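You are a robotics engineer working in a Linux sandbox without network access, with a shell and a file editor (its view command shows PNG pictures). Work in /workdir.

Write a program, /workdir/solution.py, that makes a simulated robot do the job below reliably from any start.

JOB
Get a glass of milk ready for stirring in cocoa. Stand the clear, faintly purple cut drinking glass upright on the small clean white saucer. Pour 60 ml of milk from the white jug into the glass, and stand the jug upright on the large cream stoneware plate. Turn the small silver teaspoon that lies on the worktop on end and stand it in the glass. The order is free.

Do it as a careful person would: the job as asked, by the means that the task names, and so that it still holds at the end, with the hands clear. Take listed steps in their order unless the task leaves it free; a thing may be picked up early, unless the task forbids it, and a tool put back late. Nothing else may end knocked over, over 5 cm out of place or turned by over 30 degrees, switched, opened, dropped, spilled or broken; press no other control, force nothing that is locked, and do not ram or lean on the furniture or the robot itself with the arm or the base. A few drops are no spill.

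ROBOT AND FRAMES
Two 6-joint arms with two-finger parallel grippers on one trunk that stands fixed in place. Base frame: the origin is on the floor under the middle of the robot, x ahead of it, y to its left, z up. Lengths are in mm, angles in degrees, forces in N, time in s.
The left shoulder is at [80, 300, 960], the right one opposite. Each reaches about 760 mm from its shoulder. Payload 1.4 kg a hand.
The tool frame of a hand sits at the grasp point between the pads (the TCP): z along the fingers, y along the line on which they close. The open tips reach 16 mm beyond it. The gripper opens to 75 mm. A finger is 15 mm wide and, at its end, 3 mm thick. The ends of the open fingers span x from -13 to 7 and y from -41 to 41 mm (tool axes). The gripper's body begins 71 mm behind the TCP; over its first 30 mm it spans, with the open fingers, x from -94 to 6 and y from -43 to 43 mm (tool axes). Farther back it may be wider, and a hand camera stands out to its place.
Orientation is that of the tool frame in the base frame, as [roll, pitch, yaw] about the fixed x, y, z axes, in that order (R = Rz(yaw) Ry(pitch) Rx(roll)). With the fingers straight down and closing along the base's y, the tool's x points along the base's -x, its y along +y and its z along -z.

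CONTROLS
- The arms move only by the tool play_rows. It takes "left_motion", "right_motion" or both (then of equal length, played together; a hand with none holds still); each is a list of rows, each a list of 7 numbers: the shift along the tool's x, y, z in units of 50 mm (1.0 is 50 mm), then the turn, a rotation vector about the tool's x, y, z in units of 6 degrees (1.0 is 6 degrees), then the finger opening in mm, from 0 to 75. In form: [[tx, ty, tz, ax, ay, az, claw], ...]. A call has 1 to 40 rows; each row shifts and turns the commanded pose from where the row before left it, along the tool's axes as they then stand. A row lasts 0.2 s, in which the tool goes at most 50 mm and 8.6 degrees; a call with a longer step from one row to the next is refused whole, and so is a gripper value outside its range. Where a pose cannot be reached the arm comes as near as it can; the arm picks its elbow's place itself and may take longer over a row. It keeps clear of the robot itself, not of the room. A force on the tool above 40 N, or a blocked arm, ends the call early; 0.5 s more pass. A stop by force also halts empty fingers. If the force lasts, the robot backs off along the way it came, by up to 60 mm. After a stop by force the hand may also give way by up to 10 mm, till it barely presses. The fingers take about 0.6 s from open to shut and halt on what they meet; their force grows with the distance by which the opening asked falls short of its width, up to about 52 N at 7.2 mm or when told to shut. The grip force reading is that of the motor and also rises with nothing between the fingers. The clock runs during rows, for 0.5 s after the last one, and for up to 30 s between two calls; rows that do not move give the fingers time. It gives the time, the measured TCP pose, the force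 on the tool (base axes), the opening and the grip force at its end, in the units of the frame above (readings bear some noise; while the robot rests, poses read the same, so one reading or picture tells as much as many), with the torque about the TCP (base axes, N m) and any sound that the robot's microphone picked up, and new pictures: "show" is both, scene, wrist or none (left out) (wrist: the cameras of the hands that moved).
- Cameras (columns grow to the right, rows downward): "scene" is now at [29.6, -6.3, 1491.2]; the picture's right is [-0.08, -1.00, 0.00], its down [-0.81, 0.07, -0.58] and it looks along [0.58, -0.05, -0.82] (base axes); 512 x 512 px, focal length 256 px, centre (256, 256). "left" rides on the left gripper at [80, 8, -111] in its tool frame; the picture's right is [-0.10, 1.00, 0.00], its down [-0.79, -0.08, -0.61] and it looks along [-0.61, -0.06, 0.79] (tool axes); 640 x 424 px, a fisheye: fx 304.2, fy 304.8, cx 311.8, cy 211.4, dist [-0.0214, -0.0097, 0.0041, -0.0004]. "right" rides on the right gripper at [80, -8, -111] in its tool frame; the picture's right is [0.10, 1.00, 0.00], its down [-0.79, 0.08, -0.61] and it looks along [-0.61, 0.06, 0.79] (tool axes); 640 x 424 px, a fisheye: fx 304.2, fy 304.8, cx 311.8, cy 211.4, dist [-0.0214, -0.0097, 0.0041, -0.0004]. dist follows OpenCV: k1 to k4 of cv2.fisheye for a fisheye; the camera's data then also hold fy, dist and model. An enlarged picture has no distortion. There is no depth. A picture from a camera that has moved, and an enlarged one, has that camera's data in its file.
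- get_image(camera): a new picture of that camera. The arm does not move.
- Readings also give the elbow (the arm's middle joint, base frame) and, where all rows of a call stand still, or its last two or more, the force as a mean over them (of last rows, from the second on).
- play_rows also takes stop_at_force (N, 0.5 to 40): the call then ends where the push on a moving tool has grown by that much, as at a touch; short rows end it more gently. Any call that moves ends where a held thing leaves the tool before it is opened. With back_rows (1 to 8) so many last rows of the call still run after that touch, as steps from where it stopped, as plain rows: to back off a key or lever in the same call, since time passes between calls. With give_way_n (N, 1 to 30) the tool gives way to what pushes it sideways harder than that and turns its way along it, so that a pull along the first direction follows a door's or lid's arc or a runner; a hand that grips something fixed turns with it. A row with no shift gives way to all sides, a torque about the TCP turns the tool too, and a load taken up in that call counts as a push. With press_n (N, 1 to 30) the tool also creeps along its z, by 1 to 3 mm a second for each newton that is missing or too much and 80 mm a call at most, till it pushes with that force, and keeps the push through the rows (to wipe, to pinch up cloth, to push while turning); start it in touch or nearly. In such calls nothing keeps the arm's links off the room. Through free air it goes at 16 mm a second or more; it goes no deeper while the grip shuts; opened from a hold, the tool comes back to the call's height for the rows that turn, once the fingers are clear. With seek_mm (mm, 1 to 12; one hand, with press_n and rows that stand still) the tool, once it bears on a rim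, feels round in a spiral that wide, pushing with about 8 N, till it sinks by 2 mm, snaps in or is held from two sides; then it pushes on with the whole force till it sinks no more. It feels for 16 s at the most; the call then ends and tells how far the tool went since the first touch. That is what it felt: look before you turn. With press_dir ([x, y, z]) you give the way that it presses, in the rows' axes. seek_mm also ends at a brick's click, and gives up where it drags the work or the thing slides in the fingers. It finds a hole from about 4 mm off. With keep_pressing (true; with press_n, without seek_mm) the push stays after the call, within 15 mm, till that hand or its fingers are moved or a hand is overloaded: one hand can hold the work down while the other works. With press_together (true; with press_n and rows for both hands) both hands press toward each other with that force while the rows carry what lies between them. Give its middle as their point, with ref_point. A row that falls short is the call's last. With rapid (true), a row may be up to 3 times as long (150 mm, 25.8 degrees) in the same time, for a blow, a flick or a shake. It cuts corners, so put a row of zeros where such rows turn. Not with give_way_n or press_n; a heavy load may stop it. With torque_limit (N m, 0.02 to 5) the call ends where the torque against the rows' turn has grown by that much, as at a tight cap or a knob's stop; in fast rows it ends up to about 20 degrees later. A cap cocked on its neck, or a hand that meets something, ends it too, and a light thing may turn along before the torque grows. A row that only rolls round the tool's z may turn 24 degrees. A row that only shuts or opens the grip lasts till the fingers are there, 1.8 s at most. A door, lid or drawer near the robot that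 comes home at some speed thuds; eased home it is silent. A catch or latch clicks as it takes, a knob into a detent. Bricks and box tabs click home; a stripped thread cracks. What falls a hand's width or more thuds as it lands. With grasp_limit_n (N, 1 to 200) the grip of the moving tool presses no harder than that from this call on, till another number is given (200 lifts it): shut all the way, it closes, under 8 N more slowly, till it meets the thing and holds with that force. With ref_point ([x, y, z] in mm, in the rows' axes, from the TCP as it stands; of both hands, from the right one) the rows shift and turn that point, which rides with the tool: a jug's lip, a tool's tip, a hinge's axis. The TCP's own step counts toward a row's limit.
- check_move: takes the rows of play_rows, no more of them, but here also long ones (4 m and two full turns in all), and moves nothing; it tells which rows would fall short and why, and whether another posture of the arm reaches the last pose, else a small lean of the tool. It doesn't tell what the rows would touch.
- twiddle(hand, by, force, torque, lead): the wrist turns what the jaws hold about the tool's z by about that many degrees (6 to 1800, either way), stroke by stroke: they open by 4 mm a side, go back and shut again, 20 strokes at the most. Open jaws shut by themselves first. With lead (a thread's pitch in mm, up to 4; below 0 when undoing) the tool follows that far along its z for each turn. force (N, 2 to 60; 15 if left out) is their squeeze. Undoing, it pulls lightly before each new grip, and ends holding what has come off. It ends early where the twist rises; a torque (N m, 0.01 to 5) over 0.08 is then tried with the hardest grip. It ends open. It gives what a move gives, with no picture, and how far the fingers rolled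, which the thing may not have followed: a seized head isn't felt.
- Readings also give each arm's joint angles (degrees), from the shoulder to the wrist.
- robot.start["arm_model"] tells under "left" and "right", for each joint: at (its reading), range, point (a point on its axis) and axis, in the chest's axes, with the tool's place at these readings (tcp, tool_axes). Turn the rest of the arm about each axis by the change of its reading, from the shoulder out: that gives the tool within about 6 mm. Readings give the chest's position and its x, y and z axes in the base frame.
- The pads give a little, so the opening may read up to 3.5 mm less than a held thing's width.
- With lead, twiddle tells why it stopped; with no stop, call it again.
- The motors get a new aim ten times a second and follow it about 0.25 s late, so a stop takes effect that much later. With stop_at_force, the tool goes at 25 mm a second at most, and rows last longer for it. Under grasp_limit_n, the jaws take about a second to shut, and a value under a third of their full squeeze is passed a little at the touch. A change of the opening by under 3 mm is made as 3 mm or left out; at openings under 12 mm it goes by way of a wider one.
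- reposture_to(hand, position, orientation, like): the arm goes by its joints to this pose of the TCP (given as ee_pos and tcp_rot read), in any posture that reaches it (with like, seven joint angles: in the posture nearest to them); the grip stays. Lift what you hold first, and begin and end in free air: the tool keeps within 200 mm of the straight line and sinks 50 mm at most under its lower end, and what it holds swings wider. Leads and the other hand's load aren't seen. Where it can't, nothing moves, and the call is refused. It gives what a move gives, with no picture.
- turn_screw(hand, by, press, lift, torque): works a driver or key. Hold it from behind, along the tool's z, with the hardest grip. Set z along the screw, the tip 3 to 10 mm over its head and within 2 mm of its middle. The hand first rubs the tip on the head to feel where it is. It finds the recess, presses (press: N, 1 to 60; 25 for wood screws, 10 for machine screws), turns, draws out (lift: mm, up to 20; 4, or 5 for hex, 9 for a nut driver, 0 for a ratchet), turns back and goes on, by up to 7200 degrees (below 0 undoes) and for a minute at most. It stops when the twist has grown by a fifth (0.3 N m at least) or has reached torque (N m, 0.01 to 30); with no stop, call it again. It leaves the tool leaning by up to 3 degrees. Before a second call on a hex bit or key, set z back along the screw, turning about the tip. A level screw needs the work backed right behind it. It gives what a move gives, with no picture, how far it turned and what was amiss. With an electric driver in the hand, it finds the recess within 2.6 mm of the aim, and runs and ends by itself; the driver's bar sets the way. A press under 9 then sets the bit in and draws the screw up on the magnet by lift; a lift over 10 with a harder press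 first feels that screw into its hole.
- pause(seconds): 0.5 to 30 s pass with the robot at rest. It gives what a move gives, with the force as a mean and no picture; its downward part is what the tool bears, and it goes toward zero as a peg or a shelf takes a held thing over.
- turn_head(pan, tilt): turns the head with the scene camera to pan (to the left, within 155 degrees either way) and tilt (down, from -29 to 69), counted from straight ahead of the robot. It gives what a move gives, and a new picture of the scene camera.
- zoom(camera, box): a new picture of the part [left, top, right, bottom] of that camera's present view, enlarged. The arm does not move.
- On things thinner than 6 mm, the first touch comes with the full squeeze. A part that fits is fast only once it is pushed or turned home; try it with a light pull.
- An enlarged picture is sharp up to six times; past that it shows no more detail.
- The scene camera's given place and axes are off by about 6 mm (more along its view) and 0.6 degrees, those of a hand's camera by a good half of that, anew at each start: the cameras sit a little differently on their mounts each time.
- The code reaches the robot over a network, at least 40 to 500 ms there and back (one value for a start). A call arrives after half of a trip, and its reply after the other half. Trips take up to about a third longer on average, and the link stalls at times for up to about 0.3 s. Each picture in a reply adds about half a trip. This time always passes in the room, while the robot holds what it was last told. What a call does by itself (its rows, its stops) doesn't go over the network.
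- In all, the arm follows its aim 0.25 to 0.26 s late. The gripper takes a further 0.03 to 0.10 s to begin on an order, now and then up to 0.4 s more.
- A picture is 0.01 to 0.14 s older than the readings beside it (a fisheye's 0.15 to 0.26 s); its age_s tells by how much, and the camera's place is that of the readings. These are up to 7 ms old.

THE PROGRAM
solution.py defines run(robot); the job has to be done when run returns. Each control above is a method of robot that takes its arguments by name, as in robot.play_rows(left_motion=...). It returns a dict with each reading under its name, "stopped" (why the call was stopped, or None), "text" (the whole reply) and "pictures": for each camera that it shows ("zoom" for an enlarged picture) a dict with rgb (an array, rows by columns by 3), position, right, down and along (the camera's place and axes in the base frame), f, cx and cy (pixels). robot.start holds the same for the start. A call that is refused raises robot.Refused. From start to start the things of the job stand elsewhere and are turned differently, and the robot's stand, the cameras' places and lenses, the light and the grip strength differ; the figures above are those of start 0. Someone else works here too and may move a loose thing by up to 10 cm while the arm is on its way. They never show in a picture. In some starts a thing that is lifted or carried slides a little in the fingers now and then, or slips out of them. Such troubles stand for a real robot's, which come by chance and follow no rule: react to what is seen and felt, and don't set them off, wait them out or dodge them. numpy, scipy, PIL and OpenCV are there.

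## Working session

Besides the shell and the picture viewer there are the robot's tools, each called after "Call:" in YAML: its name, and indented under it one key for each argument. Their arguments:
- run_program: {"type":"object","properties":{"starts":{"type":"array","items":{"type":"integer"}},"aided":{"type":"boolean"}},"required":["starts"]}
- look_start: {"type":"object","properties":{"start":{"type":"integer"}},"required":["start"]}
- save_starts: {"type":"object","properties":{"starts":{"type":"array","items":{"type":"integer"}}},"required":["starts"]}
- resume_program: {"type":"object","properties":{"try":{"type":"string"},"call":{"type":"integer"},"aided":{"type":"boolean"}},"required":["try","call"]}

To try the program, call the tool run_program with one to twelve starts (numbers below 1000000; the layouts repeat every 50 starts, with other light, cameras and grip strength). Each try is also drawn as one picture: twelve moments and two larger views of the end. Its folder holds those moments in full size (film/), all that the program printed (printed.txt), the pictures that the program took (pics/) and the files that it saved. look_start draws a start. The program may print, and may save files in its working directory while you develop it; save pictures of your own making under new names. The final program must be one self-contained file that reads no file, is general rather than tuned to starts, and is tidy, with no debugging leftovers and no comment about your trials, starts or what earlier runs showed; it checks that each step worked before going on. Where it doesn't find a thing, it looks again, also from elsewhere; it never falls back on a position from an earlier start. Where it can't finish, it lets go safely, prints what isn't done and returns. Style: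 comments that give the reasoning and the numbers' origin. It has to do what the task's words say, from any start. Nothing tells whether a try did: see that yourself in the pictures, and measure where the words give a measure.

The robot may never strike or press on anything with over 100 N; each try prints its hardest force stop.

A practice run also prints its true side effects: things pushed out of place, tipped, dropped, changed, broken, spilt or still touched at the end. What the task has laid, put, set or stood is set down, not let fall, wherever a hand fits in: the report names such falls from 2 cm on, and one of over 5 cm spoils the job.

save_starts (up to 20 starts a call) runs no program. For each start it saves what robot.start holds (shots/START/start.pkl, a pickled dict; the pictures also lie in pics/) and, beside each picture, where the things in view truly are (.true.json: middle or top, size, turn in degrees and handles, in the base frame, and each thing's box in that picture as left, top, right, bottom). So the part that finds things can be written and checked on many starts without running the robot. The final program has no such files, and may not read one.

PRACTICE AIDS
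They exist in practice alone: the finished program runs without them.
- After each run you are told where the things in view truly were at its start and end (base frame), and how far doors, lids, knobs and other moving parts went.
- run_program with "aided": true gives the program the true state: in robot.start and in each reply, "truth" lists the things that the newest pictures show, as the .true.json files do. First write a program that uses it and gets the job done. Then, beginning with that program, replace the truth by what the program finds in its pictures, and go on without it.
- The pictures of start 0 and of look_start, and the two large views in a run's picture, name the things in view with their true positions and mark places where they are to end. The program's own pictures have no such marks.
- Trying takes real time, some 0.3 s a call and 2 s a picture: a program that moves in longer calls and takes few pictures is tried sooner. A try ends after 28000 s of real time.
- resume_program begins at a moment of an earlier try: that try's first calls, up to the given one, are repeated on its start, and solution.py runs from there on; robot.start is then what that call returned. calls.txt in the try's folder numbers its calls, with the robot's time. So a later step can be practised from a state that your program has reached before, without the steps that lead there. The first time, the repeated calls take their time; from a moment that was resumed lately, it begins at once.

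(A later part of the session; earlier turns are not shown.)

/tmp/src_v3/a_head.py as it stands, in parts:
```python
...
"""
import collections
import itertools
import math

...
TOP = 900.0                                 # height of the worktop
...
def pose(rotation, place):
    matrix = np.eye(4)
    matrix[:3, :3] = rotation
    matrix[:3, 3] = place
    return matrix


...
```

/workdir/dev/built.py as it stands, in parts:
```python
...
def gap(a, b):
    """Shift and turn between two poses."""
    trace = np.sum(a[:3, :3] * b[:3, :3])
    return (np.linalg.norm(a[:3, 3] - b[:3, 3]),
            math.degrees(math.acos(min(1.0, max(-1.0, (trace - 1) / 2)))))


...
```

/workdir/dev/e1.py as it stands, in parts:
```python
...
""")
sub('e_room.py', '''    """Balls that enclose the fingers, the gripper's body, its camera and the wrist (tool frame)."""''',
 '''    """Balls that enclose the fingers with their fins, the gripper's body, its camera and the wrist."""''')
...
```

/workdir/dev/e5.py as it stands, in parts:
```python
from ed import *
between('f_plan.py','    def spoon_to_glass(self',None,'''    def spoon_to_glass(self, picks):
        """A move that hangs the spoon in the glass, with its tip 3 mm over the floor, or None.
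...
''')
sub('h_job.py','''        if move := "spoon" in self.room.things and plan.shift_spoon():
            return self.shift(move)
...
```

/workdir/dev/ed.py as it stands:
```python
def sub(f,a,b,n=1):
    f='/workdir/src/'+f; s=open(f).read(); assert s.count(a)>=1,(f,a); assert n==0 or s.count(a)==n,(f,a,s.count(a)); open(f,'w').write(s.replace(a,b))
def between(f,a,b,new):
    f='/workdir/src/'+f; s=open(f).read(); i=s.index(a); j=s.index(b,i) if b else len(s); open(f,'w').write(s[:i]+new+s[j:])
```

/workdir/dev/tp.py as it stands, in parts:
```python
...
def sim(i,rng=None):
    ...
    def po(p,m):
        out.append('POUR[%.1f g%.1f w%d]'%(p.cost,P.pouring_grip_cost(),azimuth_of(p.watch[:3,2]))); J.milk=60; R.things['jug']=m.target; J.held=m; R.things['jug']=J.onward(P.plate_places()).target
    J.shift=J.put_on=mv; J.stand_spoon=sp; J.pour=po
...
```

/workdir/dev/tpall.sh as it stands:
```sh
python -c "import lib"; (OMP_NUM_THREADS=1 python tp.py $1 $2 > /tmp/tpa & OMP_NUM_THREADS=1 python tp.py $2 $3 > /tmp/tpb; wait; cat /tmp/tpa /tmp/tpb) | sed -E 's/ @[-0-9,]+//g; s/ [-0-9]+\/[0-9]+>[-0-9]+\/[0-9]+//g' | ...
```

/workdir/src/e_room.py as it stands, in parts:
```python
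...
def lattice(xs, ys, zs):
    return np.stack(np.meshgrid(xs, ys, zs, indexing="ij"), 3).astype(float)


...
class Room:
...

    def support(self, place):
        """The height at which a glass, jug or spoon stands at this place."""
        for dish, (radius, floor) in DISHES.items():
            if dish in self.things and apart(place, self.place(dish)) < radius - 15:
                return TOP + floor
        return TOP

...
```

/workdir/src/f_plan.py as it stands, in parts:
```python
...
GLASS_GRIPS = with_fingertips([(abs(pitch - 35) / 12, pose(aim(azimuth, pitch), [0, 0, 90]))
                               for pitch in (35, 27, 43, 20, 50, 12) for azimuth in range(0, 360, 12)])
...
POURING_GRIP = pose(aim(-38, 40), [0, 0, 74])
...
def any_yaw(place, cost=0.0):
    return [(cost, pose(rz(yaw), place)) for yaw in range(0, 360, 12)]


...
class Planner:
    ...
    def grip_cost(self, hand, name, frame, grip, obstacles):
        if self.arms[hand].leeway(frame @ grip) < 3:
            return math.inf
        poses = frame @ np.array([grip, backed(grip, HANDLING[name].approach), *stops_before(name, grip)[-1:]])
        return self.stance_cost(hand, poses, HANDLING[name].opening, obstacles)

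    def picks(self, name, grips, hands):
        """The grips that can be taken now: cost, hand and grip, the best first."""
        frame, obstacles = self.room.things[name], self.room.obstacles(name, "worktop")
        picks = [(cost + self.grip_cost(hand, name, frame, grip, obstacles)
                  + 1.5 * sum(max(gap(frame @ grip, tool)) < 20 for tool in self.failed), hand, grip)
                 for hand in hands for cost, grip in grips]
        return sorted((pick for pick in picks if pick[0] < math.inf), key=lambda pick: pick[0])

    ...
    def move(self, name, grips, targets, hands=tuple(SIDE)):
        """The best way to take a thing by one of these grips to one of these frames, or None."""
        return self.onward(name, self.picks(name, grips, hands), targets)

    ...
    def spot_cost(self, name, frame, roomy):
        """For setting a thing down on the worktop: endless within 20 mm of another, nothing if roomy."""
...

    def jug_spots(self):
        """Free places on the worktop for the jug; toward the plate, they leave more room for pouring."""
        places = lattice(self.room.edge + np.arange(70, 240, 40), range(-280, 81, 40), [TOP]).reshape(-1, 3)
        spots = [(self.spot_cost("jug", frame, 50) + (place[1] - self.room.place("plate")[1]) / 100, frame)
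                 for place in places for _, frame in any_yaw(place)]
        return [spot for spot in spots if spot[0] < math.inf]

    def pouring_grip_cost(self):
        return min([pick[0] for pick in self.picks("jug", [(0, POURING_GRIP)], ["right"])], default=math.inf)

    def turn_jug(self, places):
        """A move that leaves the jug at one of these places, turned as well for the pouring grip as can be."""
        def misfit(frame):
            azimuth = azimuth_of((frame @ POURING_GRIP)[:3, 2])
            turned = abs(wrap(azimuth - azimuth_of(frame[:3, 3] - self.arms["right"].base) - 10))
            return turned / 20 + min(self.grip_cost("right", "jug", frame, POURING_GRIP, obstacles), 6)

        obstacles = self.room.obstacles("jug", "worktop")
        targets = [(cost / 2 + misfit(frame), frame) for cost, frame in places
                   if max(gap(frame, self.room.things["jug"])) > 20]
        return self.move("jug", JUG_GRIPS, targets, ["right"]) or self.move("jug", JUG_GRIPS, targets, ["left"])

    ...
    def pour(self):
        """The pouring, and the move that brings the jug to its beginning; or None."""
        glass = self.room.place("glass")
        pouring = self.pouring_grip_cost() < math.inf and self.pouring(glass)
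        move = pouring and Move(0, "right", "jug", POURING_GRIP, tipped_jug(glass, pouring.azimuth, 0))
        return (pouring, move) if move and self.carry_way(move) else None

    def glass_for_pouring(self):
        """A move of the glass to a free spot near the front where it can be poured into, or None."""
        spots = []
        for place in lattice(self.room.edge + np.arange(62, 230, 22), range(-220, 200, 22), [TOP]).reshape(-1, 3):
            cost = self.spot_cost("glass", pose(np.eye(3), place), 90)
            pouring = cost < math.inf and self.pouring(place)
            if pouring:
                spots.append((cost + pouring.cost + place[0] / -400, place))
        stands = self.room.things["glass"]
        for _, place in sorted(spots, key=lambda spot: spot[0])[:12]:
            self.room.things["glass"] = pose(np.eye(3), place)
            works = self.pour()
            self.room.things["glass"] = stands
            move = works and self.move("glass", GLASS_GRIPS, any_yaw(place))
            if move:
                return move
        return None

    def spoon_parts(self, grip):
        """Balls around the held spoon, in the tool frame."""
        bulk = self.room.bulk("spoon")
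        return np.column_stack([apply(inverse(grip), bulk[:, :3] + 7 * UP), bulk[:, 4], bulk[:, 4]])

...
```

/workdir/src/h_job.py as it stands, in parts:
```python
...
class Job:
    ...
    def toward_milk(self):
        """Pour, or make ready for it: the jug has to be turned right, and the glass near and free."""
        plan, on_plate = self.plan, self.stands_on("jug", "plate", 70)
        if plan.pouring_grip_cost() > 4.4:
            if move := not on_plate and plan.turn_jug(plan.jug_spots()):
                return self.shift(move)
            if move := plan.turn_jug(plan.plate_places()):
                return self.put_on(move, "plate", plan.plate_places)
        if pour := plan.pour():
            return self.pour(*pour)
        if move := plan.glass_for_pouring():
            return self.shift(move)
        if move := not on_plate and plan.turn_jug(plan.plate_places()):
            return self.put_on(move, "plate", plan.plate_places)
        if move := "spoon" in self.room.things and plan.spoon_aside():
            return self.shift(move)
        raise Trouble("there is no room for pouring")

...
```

```bash
cat /tmp/tpa /tmp/tpb | sed -E 's/ @[-0-9,]+//g; s/ [-0-9]+\/[0-9]+>[-0-9]+\/[0-9]+//g; s/^([0-9]+) .*POUR\[[^]]*\]/\1/; s/ OK [0-9]+s//' | paste - - - -d'|'
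```

```text
0 sR[10.4] sR[1.1]t12 gR[3.0]|1 sL[1.1]t0 gL[3.0]|2  FAIL there is no room for pouring
3 sL[7.6] sL[1.4]t12 gL[4.9]|4 sL[4.9] sL[0.8]t0 gL[3.1]|5 sL[0.7]t0 gL[3.1]
6 sL[6.2] sL[1.0]t12 gL[3.0]|7 sL[8.6] sL[1.9]t22 gL[3.0]|8 sL[8.8] sL[2.1]t22 gR[5.0]
9 sL[5.3] sL[0.8]t0 gL[3.1]|10 sL[7.8] sL[1.4]t12 gL[3.8]|11 sL[6.1] sL[1.0]t12 gL[3.2]
12 sL[1.1]t0 gL[3.1]|13 sL[5.1] sL[1.2]t12 gL[3.1]|14 sL[10.4] sL[2.8]t12 gL[3.1]
15 sL[2.4]t0 gL[3.0]|16 sL[1.3]t0 gL[3.1]|17 sL[11.0] sL[2.2]t0 gL[3.1]
18 sL[6.6]t12 gL[3.0]|19 sL[11.1] sL[2.8]t22 gL[3.0]|20 sL[6.2] sL[0.8]t0 gR[3.1]
21 sL[5.7]t0 gL[3.1]|22 sL[1.0]t0 gL[3.1]|23 sL[6.8] sL[1.9]t22 gL[3.1]
24 sL[9.6] sL[1.5]t12 gR[3.1]|25 sL[8.0] sL[2.5]t0 gL[3.0]|26 sL[0.7]t0 gL[3.0]
27 sL[6.5] sL[1.3]t12 gL[3.0]|28 sL[3.9]t0 gL[3.1]|29 sL[0.9]t0 gL[3.0]
30 sL[2.1]t32 gL[3.0]|31 sL[6.4] sL[2.0]t12 gL[3.0]|32 sL[11.2] sL[2.8]t12 gL[3.4]
33 sL[0.8]t0 gL[3.0]|34 sL[4.4]t0 gL[4.9]|35 sL[7.4] sL[0.8]t0 gL[3.2]
36 sL[5.0] sL[0.9]t0 gL[3.1]|37 sL[2.4]t32 gL[3.1]|38 sL[0.7]t0 gL[3.0]
39 sL[5.8] sL[1.4]t12 gL[3.7]||
```

```bash
cd /workdir/dev && cat > e6.py <<'EOF'
from ed import *
sub('a_head.py','import collections\n','import collections\nimport contextlib\n')
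sub('e_room.py','''    def support(self, place):''','''    @contextlib.contextmanager
    def supposing(self, name, frame):
        """For planning ahead: as if a thing stood in this frame."""
        stands, self.things[name] = self.things[name], frame
        yield
        self.things[name] = stands

    def support(self, place):''')
between('f_plan.py','    def jug_spots(self):','    def pouring_grip_cost','''    def jug_spots(self):
        """Places on the worktop from which the jug can be taken once the glass stands ready for pouring."""
        with self.room.supposing("jug", self.room.things["plate"]):
            ready = self.pouring_spots()[:1]
        places = lattice(self.room.edge + np.arange(70, 280, 35), range(-350, 81, 35), [TOP]).reshape(-1, 3)
        spots = []
        for glass, place in itertools.product(ready, places):
            for _, frame in any_yaw(place):
                cost = self.spot_cost("jug", frame, 50) + (place[1] - self.room.place("plate")[1]) / 100
                if cost < math.inf:
                    with self.room.supposing("glass", glass):
                        spots.append((cost + self.spot_cost("jug", frame, 70), frame))
        return [spot for spot in spots if spot[0] < math.inf]

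''')
between('f_plan.py','    def glass_for_pouring(self):','    def spoon_parts','''    def pouring_spots(self):
        """Frames on the worktop's front in which the glass stands free and can be poured into, the best first."""
        spots = []
        for place in lattice(self.room.edge + np.arange(62, 230, 22), range(-220, 250, 22), [TOP]).reshape(-1, 3):
            cost = self.spot_cost("glass", pose(np.eye(3), place), 90)
            pouring = cost < math.inf and self.pouring(place)
            if pouring:
                spots.append((cost + pouring.cost + place[0] / -400, pose(np.eye(3), place)))
        return [frame for _, frame in sorted(spots, key=lambda spot: spot[0])]

    def glass_for_pouring(self):
        """A move of the glass to one of these spots, or None."""
        for frame in self.pouring_spots()[:20]:
            with self.room.supposing("glass", frame):
                works = self.pour()
            if move := works and self.move("glass", GLASS_GRIPS, any_yaw(frame[:3, 3])):
                return move
        return None

''')
EOF
python e6.py; time bash tpall.sh 0 20 40 | sed -E 's/(POUR\[[^]]*\]).*(OK|FAIL|LOOP)/\1 \2/' | paste - - -d'|'
```

```text
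0  jR[3.9]P gR[7.2] POUR[1.7 g0.0 w-35] OK 5s|1  gL[3.6] POUR[2.0 g3.0 w-25] OK 2s
2  FAIL there is no room for pouring|3  jR[5.6] gL[2.1] POUR[0.8 g0.0 w-65] OK 12s
4  jR[3.9]P gL[3.5] POUR[0.8 g0.0 w-65] OK 7s|5  jR[5.4] gL[3.6] POUR[0.8 g0.0 w-65] OK 6s
6  jR[15.9] jR[6.3] gL[3.3] POUR[1.1 g0.0 w-55] OK 8s|7  jR[4.0]P gL[3.8] POUR[1.1 g0.0 w-65] OK 3s
8  jR[14.4] jR[13.5] jR[13.3] jR[13.5] jR[13.3] jR[13.5] jR[13.3] jR[13.5] jR[13.3] jR[13.5] LOOP|9  jR[15.3] jR[6.1] gL[3.6] POUR[0.9 g0.0 w-65] OK 9s
10  jR[4.0] gL[3.7] POUR[1.6 g3.0 w-45] OK 5s|11  jR[5.4] gL[2.2] POUR[1.2 g0.0 w-55] OK 7s
12  gL[3.6] POUR[0.9 g3.0 w-65] OK 2s|13  gL[3.1] POUR[0.8 g2.9 w-65] OK 5s
14  jR[3.6] gL[3.0] POUR[0.8 g0.0 w-65] OK 7s|15  jR[5.8] gL[2.5] POUR[0.8 g0.0 w-65] OK 5s
16  jR[4.2] gL[3.7] POUR[0.8 g3.0 w-65] OK 4s|17  jR[6.9] gL[4.2] POUR[1.6 g3.1 w-45] OK 6s
18  jR[8.5] gL[3.9] POUR[1.2 g1.0 w-55] OK 4s|19  jR[14.2] jR[11.3] jR[11.5] jR[10.6] jR[10.8] jR[10.6] jR[10.8] jR[10.6] jR[10.8] jR[10.6] LOOP
20  gL[3.2] POUR[0.9 g0.0 w-65] OK 5s|21  jR[5.3] gL[2.3] POUR[0.8 g0.0 w-55] OK 7s
22  jR[8.2] jR[3.9]P gL[3.0] POUR[0.8 g0.0 w-55] OK 7s|23  gL[2.2] POUR[0.8 g0.0 w-55] OK 5s
24  jR[4.3] jR[4.0]P gL[4.9] POUR[1.1 g0.0 w-14] OK 6s|25  jR[3.4] gL[2.3] POUR[0.8 g0.0 w-55] OK 6s
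26  jR[6.9] gL[3.4] POUR[0.8 g0.7 w-65] OK 4s|27  jR[5.4] gL[3.3] POUR[0.8 g0.0 w-65] OK 7s
28  jR[3.9] gL[3.7] POUR[1.7 g0.0 w-35] OK 5s|29  jR[16.0] jR[5.8] jR[3.9]P gL[3.9] POUR[1.3 g0.0 w-65] OK 6s
30  jR[3.8] gL[2.7] POUR[0.8 g0.0 w-65] OK 5s|31  jR[5.8] gL[2.3] POUR[0.8 g0.0 w-65] OK 7s
32  jR[17.1] jR[14.8] jR[13.7] jR[13.5] jR[13.4] jR[13.5] jR[13.4] jR[13.5] jR[13.4] jR[13.5] LOOP|33  jR[3.7] gL[2.9] POUR[1.2 g0.0 w-55] OK 4s
34  jR[4.0] gL[2.1] POUR[1.2 g0.0 w-55] OK 4s|35  gL[3.6] POUR[1.2 g3.0 w-55] OK 4s
36  gL[2.7] POUR[2.2 g0.0 w-14] OK 6s|37  jR[4.6] gL[3.8] POUR[0.8 g3.0 w-65] OK 3s
38  jR[5.7] gL[3.9] POUR[1.3 g1.0 w-65] OK 5s|39  jR[14.7] jR[5.7] gL[2.8] POUR[1.2 g0.0 w-55] OK 10s
real	1m59.848s
user	3m31.390s
sys	0m0.327s
```

```bash
cd /workdir/dev && cat > e7.py <<'EOF'
from ed import *
between('f_plan.py','    def jug_spots(self):','    def turn_jug','''    def jug_spots(self):
        """Places on the worktop from which the jug can be taken once the glass stands ready for pouring."""
        with self.room.supposing("jug", self.room.things["plate"]):
            ready = self.pouring_spots()[:1]
        places = lattice(self.room.edge + np.arange(70, 280, 35), range(-350, 81, 35), [TOP]).reshape(-1, 3)
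        spots = []
        for glass, place in itertools.product(ready, places):
            free = [(self.spot_cost("jug", frame, 50) + (place[1] - self.room.place("plate")[1]) / 100, frame)
                    for _, frame in any_yaw(place)]
            with self.room.supposing("glass", glass):
                free = [(cost + self.spot_cost("jug", frame, 70), frame) for cost, frame in free if cost < math.inf]
                free = [spot for spot in free if spot[0] < math.inf]
                if any(self.pouring_grip_cost(frame) < 2 for _, frame in free):
                    spots += free
        return spots

    def pouring_grip_cost(self, frame):
        return (self.grip_cost("right", "jug", frame, POURING_GRIP, self.room.obstacles("jug", "worktop"))
                + self.failures(frame @ POURING_GRIP))

''')
sub('f_plan.py','''            return turned / 20 + min(self.grip_cost("right", "jug", frame, POURING_GRIP, obstacles), 6)

        obstacles = self.room.obstacles("jug", "worktop")
''','''            return turned / 20 + min(self.pouring_grip_cost(frame), 6)

''')
sub('f_plan.py','''        picks = [(cost + self.grip_cost(hand, name, frame, grip, obstacles)
                  + 1.5 * sum(max(gap(frame @ grip, tool)) < 20 for tool in self.failed), hand, grip)
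''','''        picks = [(cost + self.grip_cost(hand, name, frame, grip, obstacles) + self.failures(frame @ grip), hand, grip)
''')
sub('f_plan.py','''    def picks(self, name''','''    def failures(self, tool):
        """The cost of trying a grip like those that came to nothing."""
        return 1.5 * sum(max(gap(tool, other)) < 20 for other in self.failed)

    def picks(self, name''')
sub('f_plan.py','self.pouring_grip_cost() < math.inf','self.pouring_grip_cost(self.room.things["jug"]) < math.inf')
sub('h_job.py','plan.pouring_grip_cost() > 4.4','plan.pouring_grip_cost(self.room.things["jug"]) > 4.4')
s=open('tp.py').read(); open('tp.py','w').write(s.replace('P.pouring_grip_cost()',"P.pouring_grip_cost(R.things['jug'])"))
EOF
python e7.py; time bash tpall.sh 0 20 40 | sed -E 's/(POUR\[[^]]*\]).*(OK|FAIL|LOOP)/\1 \2/' | paste - - -d'|'
```

```text
0  jR[3.9]P gR[7.2] POUR[1.7 g0.0 w-35] OK 5s|1  gL[3.6] POUR[2.0 g3.0 w-25] OK 2s
2  FAIL there is no room for pouring|3  jR[5.6] gL[2.1] POUR[0.8 g0.0 w-65] OK 8s
4  jR[3.9]P gL[3.5] POUR[0.8 g0.0 w-65] OK 7s|5  jR[5.4] gL[3.6] POUR[0.8 g0.0 w-65] OK 8s
6  jR[15.9] jR[6.3] gL[3.3] POUR[1.1 g0.0 w-55] OK 7s|7  jR[4.0]P gL[3.8] POUR[1.1 g0.0 w-65] OK 3s
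8  jR[15.3] jR[16.7] jR[15.5] jR[16.7] jR[15.5] jR[16.7] jR[15.5] jR[16.7] jR[15.5] jR[16.7] LOOP|9  jR[15.3] jR[6.1] gL[3.8] POUR[1.3 g0.0 w-65] OK 8s
10  jR[6.9] gL[8.8] POUR[1.7 g0.0 w-35] OK 5s|11  jR[5.4] gL[2.2] POUR[1.2 g0.0 w-55] OK 7s
12  gL[3.6] POUR[0.9 g3.0 w-65] OK 3s|13  gL[3.1] POUR[0.8 g2.9 w-65] OK 5s
14  jR[3.6] gL[3.0] POUR[0.8 g0.0 w-65] OK 9s|15  jR[5.8] gL[2.5] POUR[0.8 g0.0 w-65] OK 5s
16  jR[4.2] gL[3.7] POUR[0.8 g3.0 w-65] OK 3s|17  jR[8.1] gL[4.0] POUR[1.4 g0.0 w-65] OK 6s
18  jR[6.4]P gL[4.0] POUR[1.0 g0.0 w-65] OK 3s|19  jR[6.2]P gL[4.0] POUR[1.6 g0.0 w-45] OK 3s
20  gL[3.2] POUR[0.9 g0.0 w-65] OK 5s|21  jR[5.3] gL[2.3] POUR[0.8 g0.0 w-55] OK 6s
22  jR[5.8]P gL[3.0] POUR[0.8 g0.0 w-55] OK 3s|23  gL[2.2] POUR[0.8 g0.0 w-55] OK 4s
24  jR[4.3] jR[4.1]P gL[4.9] POUR[1.1 g0.0 w-14] OK 5s|25  jR[3.4] gL[2.3] POUR[0.8 g0.0 w-55] OK 5s
26  jR[6.9] gL[3.4] POUR[0.8 g0.7 w-65] OK 4s|27  jR[5.4] gL[3.3] POUR[0.8 g0.0 w-65] OK 7s
28  jR[3.9] gL[3.7] POUR[1.7 g0.0 w-35] OK 3s|29  jR[16.8] jR[7.8] jR[4.0]P gL[3.9] POUR[1.3 g0.0 w-65] OK 6s
30  jR[3.8] gL[2.7] POUR[0.8 g0.0 w-65] OK 5s|31  jR[5.8] gL[2.3] POUR[0.8 g0.0 w-65] OK 6s
32  jR[15.7]P jR[5.7]P gL[4.6] POUR[1.6 g0.0 w-45] OK 5s|33  jR[3.7] gL[2.9] POUR[1.2 g0.0 w-55] OK 6s
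34  jR[4.0] gL[2.1] POUR[1.2 g0.0 w-55] OK 4s|35  gL[3.6] POUR[1.2 g3.0 w-55] OK 4s
36  gL[2.7] POUR[2.2 g0.0 w-14] OK 7s|37  jR[4.6] gL[3.8] POUR[0.8 g3.0 w-65] OK 4s
38  jR[5.7] gL[3.9] POUR[1.3 g0.0 w-65] OK 5s|39  jR[15.2] jR[7.7] gL[3.0] POUR[1.3 g0.0 w-65] OK 9s
real	1m45.771s
user	3m5.042s
sys	0m0.344s
```

```bash
cd /workdir; wc -l src/*.py; ls dev | head -100; ls runs | tail -20
```

```text
  177 src/a_head.py
  262 src/b_robot.py
  159 src/c_calibrate.py
  228 src/d_things.py
  153 src/e_room.py
  382 src/f_plan.py
   35 src/g_milk.py
  530 src/h_job.py
 1926 total
an.py
an2.py
an3.py
ba.py
built.py
dump.py
e1.py
e2.py
e3.py
e4.py
e5.py
e6.py
e7.py
e8.py
e9.py
ed.py
fit2.py
geo.py
kin.py
lib.py
mk.sh
mont.py
mv.py
par.sh
res.py
sfm.py
t1.py
t10.py
t11.py
t12.py
t13.py
t14.py
t15.py
t16.py
t17.py
t18.py
t19.py
t2.py
t20.py
t21.py
t22.py
t23.py
t24.py
t25.py
t26.py
t27.py
t28.py
t29.py
t3.py
t30.py
t31.py
t32.py
t33.py
t34.py
t35.py
t36.py
t37.py
t38.py
t39.py
t4.py
t40.py
t41.py
t42.py
t43.py
t44.py
t45.py
t46.py
t47.py
t48.py
t49.py
t5.py
t50.py
t6.py
t7.py
t8.py
t9.py
tail.py
tc.py
tc2.py
tc3.py
tf.py
tf2.py
tf3.py
tp.py
tpall.sh
tr.py
tw.py
vc.py
vc2.py
vw.py
vw2.py
x1.py
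x2.py
xl2.py
xl3.py
xlib.py
019_start8
020_start0
021_start0
022_start0
023_start0
023_start17
023_start19
023_start24
023_start29
023_start3
023_start5
023_start8
024_start0
024_start10
024_start19
024_start24
024_start29
024_start3
024_start32
024_start8
```

```bash
cd /workdir; cat src/a_head.py src/b_robot.py
```

```text
"""Get a glass of milk ready for stirring in cocoa.

Lengths are in mm, angles in degrees, poses 4 x 4 matrices in the base frame.
"""
import collections
import contextlib
import itertools
import math

import cv2
import numpy as np
from scipy.spatial.distance import cdist
from scipy.spatial.transform import Rotation

TOP = 900.0                                 # height of the worktop
UP = np.array([0.0, 0.0, 1.0])
SIDE = {"left": 1.0, "right": -1.0}


class Trouble(Exception):
    """A step did not go as planned; the job looks again and starts that step anew."""


# ------------------------------------------------------------------------------------------------
# Geometry
# ------------------------------------------------------------------------------------------------

def cos_sin(angle):
    return math.cos(math.radians(angle)), math.sin(math.radians(angle))


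def rx(angle):
    c, s = cos_sin(angle)
    return np.array([[1, 0, 0], [0, c, -s], [0, s, c]])


def ry(angle):
    c, s = cos_sin(angle)
    return np.array([[c, 0, s], [0, 1, 0], [-s, 0, c]])


def rz(angle):
    c, s = cos_sin(angle)
    return np.array([[c, -s, 0], [s, c, 0], [0, 0, 1]])


def turn(vector):
    return Rotation.from_rotvec(vector, degrees=True).as_matrix()


def turn_vector(rotation):
    return Rotation.from_matrix(rotation).as_rotvec(degrees=True)


def pose(rotation, place):
    matrix = np.eye(4)
    matrix[:3, :3] = rotation
    matrix[:3, 3] = place
    return matrix


def inverse(matrix):
    return pose(matrix[:3, :3].T, -matrix[:3, :3].T @ matrix[:3, 3])


def moved(matrix, shift):
    return pose(matrix[:3, :3], matrix[:3, 3] + shift)


def apply(matrix, points):
    return np.asarray(points, float) @ matrix[:3, :3].T + matrix[:3, 3]


def level(azimuth):
    """The level unit vector at this azimuth."""
    return np.array([*cos_sin(azimuth), 0.0])


def azimuth_of(vector):
    return math.degrees(math.atan2(vector[1], vector[0]))


def wrap(angle):
    return (angle + 180) % 360 - 180


def unit(vectors):
    return vectors / np.maximum(np.linalg.norm(vectors, axis=-1, keepdims=True), 1e-9)


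def apart(a, b):
    """Distance between two places as seen from above."""
    return math.hypot(a[0] - b[0], a[1] - b[1])


def gap(a, b):
    """Shift and turn between two poses."""
    trace = np.sum(a[:3, :3] * b[:3, :3])
    return (np.linalg.norm(a[:3, 3] - b[:3, 3]),
            math.degrees(math.acos(min(1.0, max(-1.0, (trace - 1) / 2)))))


def straight(start, end, mm=20.0, degrees=5.0):
    """Poses on the straight way from start (left out) to end, at most so far apart."""
    shift, angle = gap(start, end)
    count = max(1, math.ceil(max(shift / mm, angle / degrees)))
    vector = turn_vector(start[:3, :3].T @ end[:3, :3])
    return [pose(start[:3, :3] @ turn(vector * s), start[:3, 3] + (end[:3, 3] - start[:3, 3]) * s)
            for s in np.arange(1, count + 1) / count]


# ------------------------------------------------------------------------------------------------
# The arm as a mechanism
# ------------------------------------------------------------------------------------------------
# Joints: base yaw, shoulder, elbow, wrist pitch, wrist yaw, roll. Lengths and ranges are those of
# robot.start["arm_model"]; the elbow's range stops short of the straight arm, at 14 degrees.

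UPPER_ARM, FOREARM, FOREARM_RISE, WRIST, HAND, HAND_DROP = 264.0, 245.0, 60.0, 74.0, 166.3, 44.0
LOWEST = np.array([-148.0, -88, 18, -88, -88, -118])
HIGHEST = np.array([148.0, 118, 175, 88, 88, 118])
FINGERS_AHEAD = np.array([[0.0, 0, 1], [0, 1, 0], [-1, 0, 0]])     # level, the camera below them
MASSES = np.array([1.2, 1.0, 0.45, 0.4, 0.55])                      # kg, links from the upper arm on


def aim(azimuth, pitch, roll=0.0):
    """Orientation of fingers that point toward azimuth, by pitch below the level."""
    return rz(azimuth) @ ry(pitch) @ rx(roll) @ FINGERS_AHEAD


def chain(base, q):
    """A point on each joint's axis, these axes, and the tool's pose."""
    yawed = rz(q[0])
    shoulder = base + 20 * yawed[:, 0]
    elbow = shoulder + yawed @ ry(q[1]) @ [0, 0, UPPER_ARM]
    wrist = elbow + yawed @ ry(q[1] + q[2] - 90) @ [FOREARM, 0, FOREARM_RISE]
    pitched = yawed @ ry(q[1] + q[2] + q[3] - 90)
    palm = wrist + WRIST * pitched[:, 0]
    rolled = pitched @ rz(q[4]) @ rx(q[5])
    return (np.array([base, shoulder, elbow, wrist, palm, palm]),
            np.array([UP, yawed[:, 1], yawed[:, 1], yawed[:, 1], pitched[:, 2], rolled[:, 0]]),
            pose(rolled @ FINGERS_AHEAD, palm + rolled @ [HAND, 0, -HAND_DROP]))


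def tool_at(base, q):
    return chain(base, q)[2]


def joints_for(base, tool):
    """The joint angles, elbow up, for a tool pose; beyond the arm's length, those of the straight arm."""
    palm = tool[:3, 3] - HAND * tool[:3, 2] - HAND_DROP * tool[:3, 0] - base
    yaw = azimuth_of(palm)
    fingers = rz(-yaw) @ tool[:3, 2]
    wrist_yaw = math.degrees(math.asin(max(-1.0, min(1.0, fingers[1]))))
    pitch = math.degrees(math.atan2(-fingers[2], fingers[0]))
    c, s = cos_sin(pitch)
    out, up = math.hypot(palm[0], palm[1]) - 20 - WRIST * c, palm[2] + WRIST * s
    lower = math.hypot(FOREARM, FOREARM_RISE)
    span = min(max(math.hypot(out, up), 50), UPPER_ARM + lower - 1e-3)
    bend = (UPPER_ARM ** 2 + lower ** 2 - span ** 2) / (2 * UPPER_ARM * lower)
    lean = (UPPER_ARM ** 2 + span ** 2 - lower ** 2) / (2 * UPPER_ARM * span)
    shoulder = math.degrees(math.atan2(out, up) - math.acos(lean))
    elbow = 180 - math.degrees(math.acos(bend) - math.atan2(FOREARM_RISE, FOREARM))
    rolled = (rz(yaw) @ ry(pitch) @ rz(wrist_yaw)).T @ tool[:3, 1]
    return np.array([yaw, shoulder, elbow, wrap(pitch - shoulder - elbow + 90), wrist_yaw,
                     math.degrees(math.atan2(rolled[2], rolled[1]))])


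def gravity_torques(q, load_at):
    """Joint torques (N m) from the arm's own weight, and from 1 N at load_at (tool frame)."""
    points, axes, tool = chain(np.zeros(3), q)
    middles = np.array([(points[1] + points[2]) / 2, (points[2] + points[3]) / 2, points[4],
                        points[4] + 40 * tool[:3, 2], points[4] + 80 * tool[:3, 2],
                        apply(tool, load_at)])
    levers = (middles[None] - points[:, None]) / 1000
    per_newton = levers[..., 0] * axes[:, None, 1] - levers[..., 1] * axes[:, None, 0]
    borne = np.arange(1, 6)[None] >= np.arange(6)[:, None]
    return (per_newton[:, :5] * borne) @ (9.81 * MASSES), per_newton[:, 5]


# ------------------------------------------------------------------------------------------------
# Cameras
# ------------------------------------------------------------------------------------------------

def camera_pose(picture):
    left, _, right = np.linalg.svd(np.array([picture[k] for k in ("right", "down", "along")]).T)
    return pose(left @ right, picture["position"])


def gripper_hulls(opening):
    """Corners (tool frame) of the gripper's body and fingers, a little oversize."""
    hulls = [np.array(list(itertools.product((-94, 7), (-46, 46), (-64, -108))), float)]
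    for side in (1, -1):
        corners = [(x, y, 19) for x in (-8, 6) for y in (-2, 5)]
        corners += [(x, y, z) for x in (-20, 7) for y, z in ((27, -40), (30, -66), (-10, -66))]
        corners += [(x, y, z) for x, z in ((-19, 0), (-64, -66)) for y in (-2, 6)]      # the fin
        hulls.append((np.array(corners) + [0, opening / 2, 0]) * [1, side, 1])
    return hulls


class View:
    """A picture, the true pose of its camera, and which of its pixels show the room."""

    def __init__(self, picture, camera):
        self.rgb = picture["rgb"]
        self.camera = camera
        self.eye = camera[:3, 3]
        self.focal = np.array([picture["f"], picture.get("fy", picture["f"])])
        self.centre = np.array([picture["cx"], picture["cy"]]) - 0.5    # pixel middles are whole
        self.fisheye = picture.get("dist") if picture.get("model") == "fisheye" else None
        self.size = np.array(self.rgb.shape[1::-1])
        self.clear = np.ones(self.rgb.shape[:2], np.uint8)
        if self.fisheye is not None:        # the lens's image circle ends 60 degrees off its axis
            rows, columns = np.indices(self.clear.shape)
            self.clear[np.hypot(columns - self.centre[0], rows - self.centre[1]) > self.focal[0]] = 0

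    def pixels(self, points):
        """Where points of the room lie in the picture."""
        local = (points - self.eye) @ self.camera[:3, :3]
        if self.fisheye is None:
            flat = local[..., :2] / np.maximum(local[..., 2:], 1e-3)
        else:
            radius = np.maximum(np.hypot(local[..., 0], local[..., 1]), 1e-9)
            angle = np.minimum(np.arctan2(radius, local[..., 2]), 1.5)
            bent = angle * np.polyval([*self.fisheye[::-1], 1.0], angle * angle)
            flat = local[..., :2] * (bent / radius)[..., None]
        return np.clip(flat * self.focal + self.centre, -9999, 9999)

    def hide(self, points):
        """Leave out what lies behind the convex hull of these points."""
        cv2.fillConvexPoly(self.clear, cv2.convexHull(np.round(self.pixels(points)).astype(np.int32)), 0)


def sample(image, pixels):
    """The image's values between pixels, for any array of pixel places; 0 outside it."""
    flat = pixels.reshape(-1, 2).astype(np.float32)
    padded = np.pad(flat, ((0, 1024 - len(flat) % 1024), (0, 0))).reshape(-1, 1024, 2)
    values = cv2.remap(image, padded, None, cv2.INTER_LINEAR)
    return values.reshape(-1, *image.shape[2:])[:len(flat)].reshape(pixels.shape[:-1] + image.shape[2:])


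# ------------------------------------------------------------------------------------------------
# Moving soft arms accurately
# ------------------------------------------------------------------------------------------------
# Measured on these arms: the motors yield by COMPLIANCE, stick within FRICTION of their aim, and the
# links beyond the encoders bend by about BEND. Commands lead the wanted pose by these amounts.

COMPLIANCE = np.degrees(1 / np.array([80.0, 80, 80, 10, 10, 10]))      # degrees per N m
FRICTION = np.array([0.2, 0.45, 0.5, 0.4, 0.35, 0.3])                   # degrees
BEND = np.array([0.0, 0.06, 0.06, 0.12, 0.87, 0.0])                     # degrees per N m
OPEN = 75.0


def read_pose(reply, hand):
    return pose(Rotation.from_euler("xyz", reply[hand + "_tcp_rot"], degrees=True).as_matrix(),
                reply[hand + "_ee_pos"])


class Arm:
    """What is known of one arm. All poses but 'command' are true ones, not the motors' readings."""

    def __init__(self, hand, reply):
        self.hand = hand
        self.read_base = np.array([60.0, 300.0 * SIDE[hand], 960.0])
        self.base = self.read_base          # the next four come from the calibration
        self.offset = np.zeros(6)           # true minus read joint angles
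        self.bend = BEND
        self.mount = np.eye(4)              # the hand camera's true pose in its given one
        self.load, self.load_at = 0.0, np.zeros(3)      # N, and where it hangs in the tool frame
        self.opening = OPEN
        self.restart(reply)

    def restart(self, reply):
        """Take the present pose as the commanded one, as it about is after a stop."""
        self.command = read_pose(reply, self.hand)
        self.goal = self.tool(reply)
        self.trim = np.zeros(6)             # what settling has added to the joints' commands
        self.heading = np.zeros(6)          # the way that each joint last turned, -1 to 1

    def misreading(self, q):
        """True minus read joint angles in this posture."""
        own, per_newton = gravity_torques(q, self.load_at)
        return self.offset + self.bend * (own + self.load * per_newton)

    def joints(self, reply):
        q = joints_for(self.read_base, read_pose(reply, self.hand))
        return q + self.misreading(q)

    def tool(self, reply):
        return tool_at(self.base, self.joints(reply))

    def camera(self, reply, picture):
        given = inverse(read_pose(reply, self.hand)) @ camera_pose(picture)
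        return self.tool(reply) @ given @ self.mount

    def leeway(self, tool):
        """Degrees that the tightest joint has left at this tool pose; negative out of reach."""
        q = joints_for(self.base, tool) - self.offset
        return float(np.minimum(q - LOWEST, HIGHEST - q).min())

    def by_joints(self, start, end, mm=35.0, degrees=7.0):
        """Poses on the way on which all joints turn evenly from start (left out) to end."""
        first, last = joints_for(self.base, start), joints_for(self.base, end)
        count = 4
        while True:
            way = [tool_at(self.base, first + (last - first) * k / count) for k in range(count + 1)]
            excess = (np.max([gap(a, b) for a, b in zip(way, way[1:])], axis=0) / [mm, degrees]).max()
            if excess <= 1:
                return way[1:]
            count = math.ceil(count * excess)

    def command_for(self, goal):
        """The pose to command so that the tool goes on from its last goal to this one."""
        q, last = joints_for(self.base, goal), joints_for(self.base, self.goal)
        self.goal = goal
        self.heading = np.clip(self.heading + (q - last) / 0.3, -1, 1)
        self.trim = self.trim * math.exp(-np.abs(q - last).max() / 25)      # it holds only nearby
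        sag = COMPLIANCE * self.load * gravity_torques(q, self.load_at)[1]
        return tool_at(self.read_base, q - self.misreading(q) - sag + FRICTION * self.heading + self.trim)

    def rows(self, way):
        """Rows for play_rows that lead the tool through these poses."""
        rows = []
        for goal in way:
            for step in straight(self.command, self.command_for(goal), 48, 8.4):    # a row's limits
                change = inverse(self.command) @ step
                rows.append([*(change[:3, 3] / 50), *(turn_vector(change[:3, :3]) / 6), self.opening])
                self.command = step
        return [[float(value) for value in row] for row in rows]


class Body:
    """The robot: moves in true poses, and pictures with true camera poses."""

    def __init__(self, robot):
        self.robot = robot
        self.reply = robot.start
        self.arms = {hand: Arm(hand, robot.start) for hand in SIDE}
        self.head_error = np.eye(4)         # the scene camera's true pose in its given one
        self.head_picture = robot.start["pictures"]["scene"]

    def tool(self, hand):
        return self.arms[hand].tool(self.reply)

    def width(self, hand):
        return self.reply[hand + "_grip_width"]

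    def play(self, ways, **options):
        """Lead one hand or both through their lists of poses."""
        rows = {hand: self.arms[hand].rows(way) for hand, way in ways.items()}
        length = max(map(len, rows.values()))
        for hand, own in rows.items():
            own += [[0.0] * 6 + [float(self.arms[hand].opening)]] * (length - len(own))
        for first in range(0, length, 40):
            self.reply = self.robot.play_rows(
                **{hand + "_motion": own[first:first + 40] for hand, own in rows.items()}, **options)
            if self.reply["stopped"]:
                for hand in ways:
                    self.arms[hand].restart(self.reply)
                raise Trouble("the move was stopped: " + self.reply["stopped"])
        # An arm that cannot follow says nothing, and takes the next rows from where it has got to.
        # Sag and friction alone leave it well within these bounds.
        for hand in ways:
            arm = self.arms[hand]
            shift, angle = gap(self.tool(hand), arm.goal)
            if shift > 12 or angle > 3: NOTE('off', hand, '%.0f %.1f' % (shift, angle))
            if shift > 32 or angle > 7:
                arm.command = arm.command_for(self.tool(hand))
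                raise Trouble(f"the {hand} arm has not followed")

    def settle(self, hand, within=1.2, rounds=3):
        """Take out what friction and load leave between the tool and its goal."""
        arm = self.arms[hand]
        for _ in range(rounds):
            if gap(self.tool(hand), arm.goal)[0] < within:
                break
            arm.trim = arm.trim + 0.7 * (joints_for(arm.base, arm.goal) - arm.joints(self.reply))
            self.play({hand: [arm.goal]})

    def resync(self, hand):
        """Rows are relative, so set the commanded pose outright. For a hand in free air."""
        arm = self.arms[hand]
        command = arm.command_for(arm.goal)
        angles = Rotation.from_matrix(command[:3, :3]).as_euler("xyz", degrees=True)
        try:
            self.reply = self.robot.reposture_to(hand=hand, position=command[:3, 3].tolist(),
                                                 orientation=angles.tolist(),
                                                 like=list(self.reply[hand + "_joint angles"]))
            arm.command = command
        except self.robot.Refused:          # nothing has moved; settling takes out what drift there is
            pass

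    def hand_picture(self, hand):
        return self.robot.get_image(camera=hand)["pictures"][hand]

    def hand_view(self, hand, picture=None):
        picture = picture or self.hand_picture(hand)
        view = View(picture, self.arms[hand].camera(self.reply, picture))
        for hull in gripper_hulls(self.width(hand)):
            view.hide(apply(self.tool(hand), hull))
        return view

    def head_view(self, corners, focal):
        """The part of the scene camera's view that holds these points, joined from enlargements."""
        whole = self.head_picture
        camera = camera_pose(whole) @ self.head_error
        pixels = View(whole, camera).pixels(np.asarray(corners, float))
        side = int(512 * whole["f"] / focal)
        low, high = np.clip(pixels.min(0), 0, 512).astype(int), np.clip(pixels.max(0), 0, 512).astype(int)
        extent = np.maximum(high - low, side)
        low = np.clip((low + high - extent) // 2, 0, 512 - extent)
        scale = 512 / side
        joined = {"f": whole["f"] * scale, "cx": (whole["cx"] - low[0]) * scale,
                  "cy": (whole["cy"] - low[1]) * scale,
                  "rgb": np.zeros((*(extent[::-1] * scale).astype(int), 3), np.uint8)}
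        counts = np.ceil((extent - 2) / (side - 2)).astype(int)
        for left, top in itertools.product(*(np.linspace(low[k], low[k] + extent[k] - side, counts[k])
                                             .astype(int).tolist() for k in (0, 1))):
            part = self.robot.zoom(camera="scene", box=[left, top, left + side, top + side])
            part = part["pictures"]["zoom"]
            ratio = joined["f"] / part["f"]
            place = np.array([[ratio, 0, joined["cx"] - 0.5 - ratio * (part["cx"] - 0.5)],
                              [0, ratio, joined["cy"] - 0.5 - ratio * (part["cy"] - 0.5)]])
            cv2.warpAffine(part["rgb"], place, joined["rgb"].shape[1::-1], joined["rgb"],
                           cv2.INTER_CUBIC, cv2.BORDER_TRANSPARENT)
        view = View(joined, camera)
        view.clear[~view.rgb.any(2)] = 0
        for hand in SIDE:
            self.hide_arm(view, hand)
        return view

    def hide_arm(self, view, hand):
        arm = self.arms[hand]
        joints, _, tool = chain(arm.base, arm.joints(self.reply))
        box = np.array(list(itertools.product((-1, 1), repeat=3)))
        for a, b in zip(joints[1:5], [*joints[2:5], apply(tool, [-44, 0, -120])]):
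            view.hide(np.concatenate([a + 36 * box, b + 36 * box]))
        view.hide(apply(tool, np.concatenate([[80, 0, -111] + 20 * box, [0, 0, -135] + 12 * box])))
        for hull in gripper_hulls(self.width(hand)):
            view.hide(apply(tool, hull))
```

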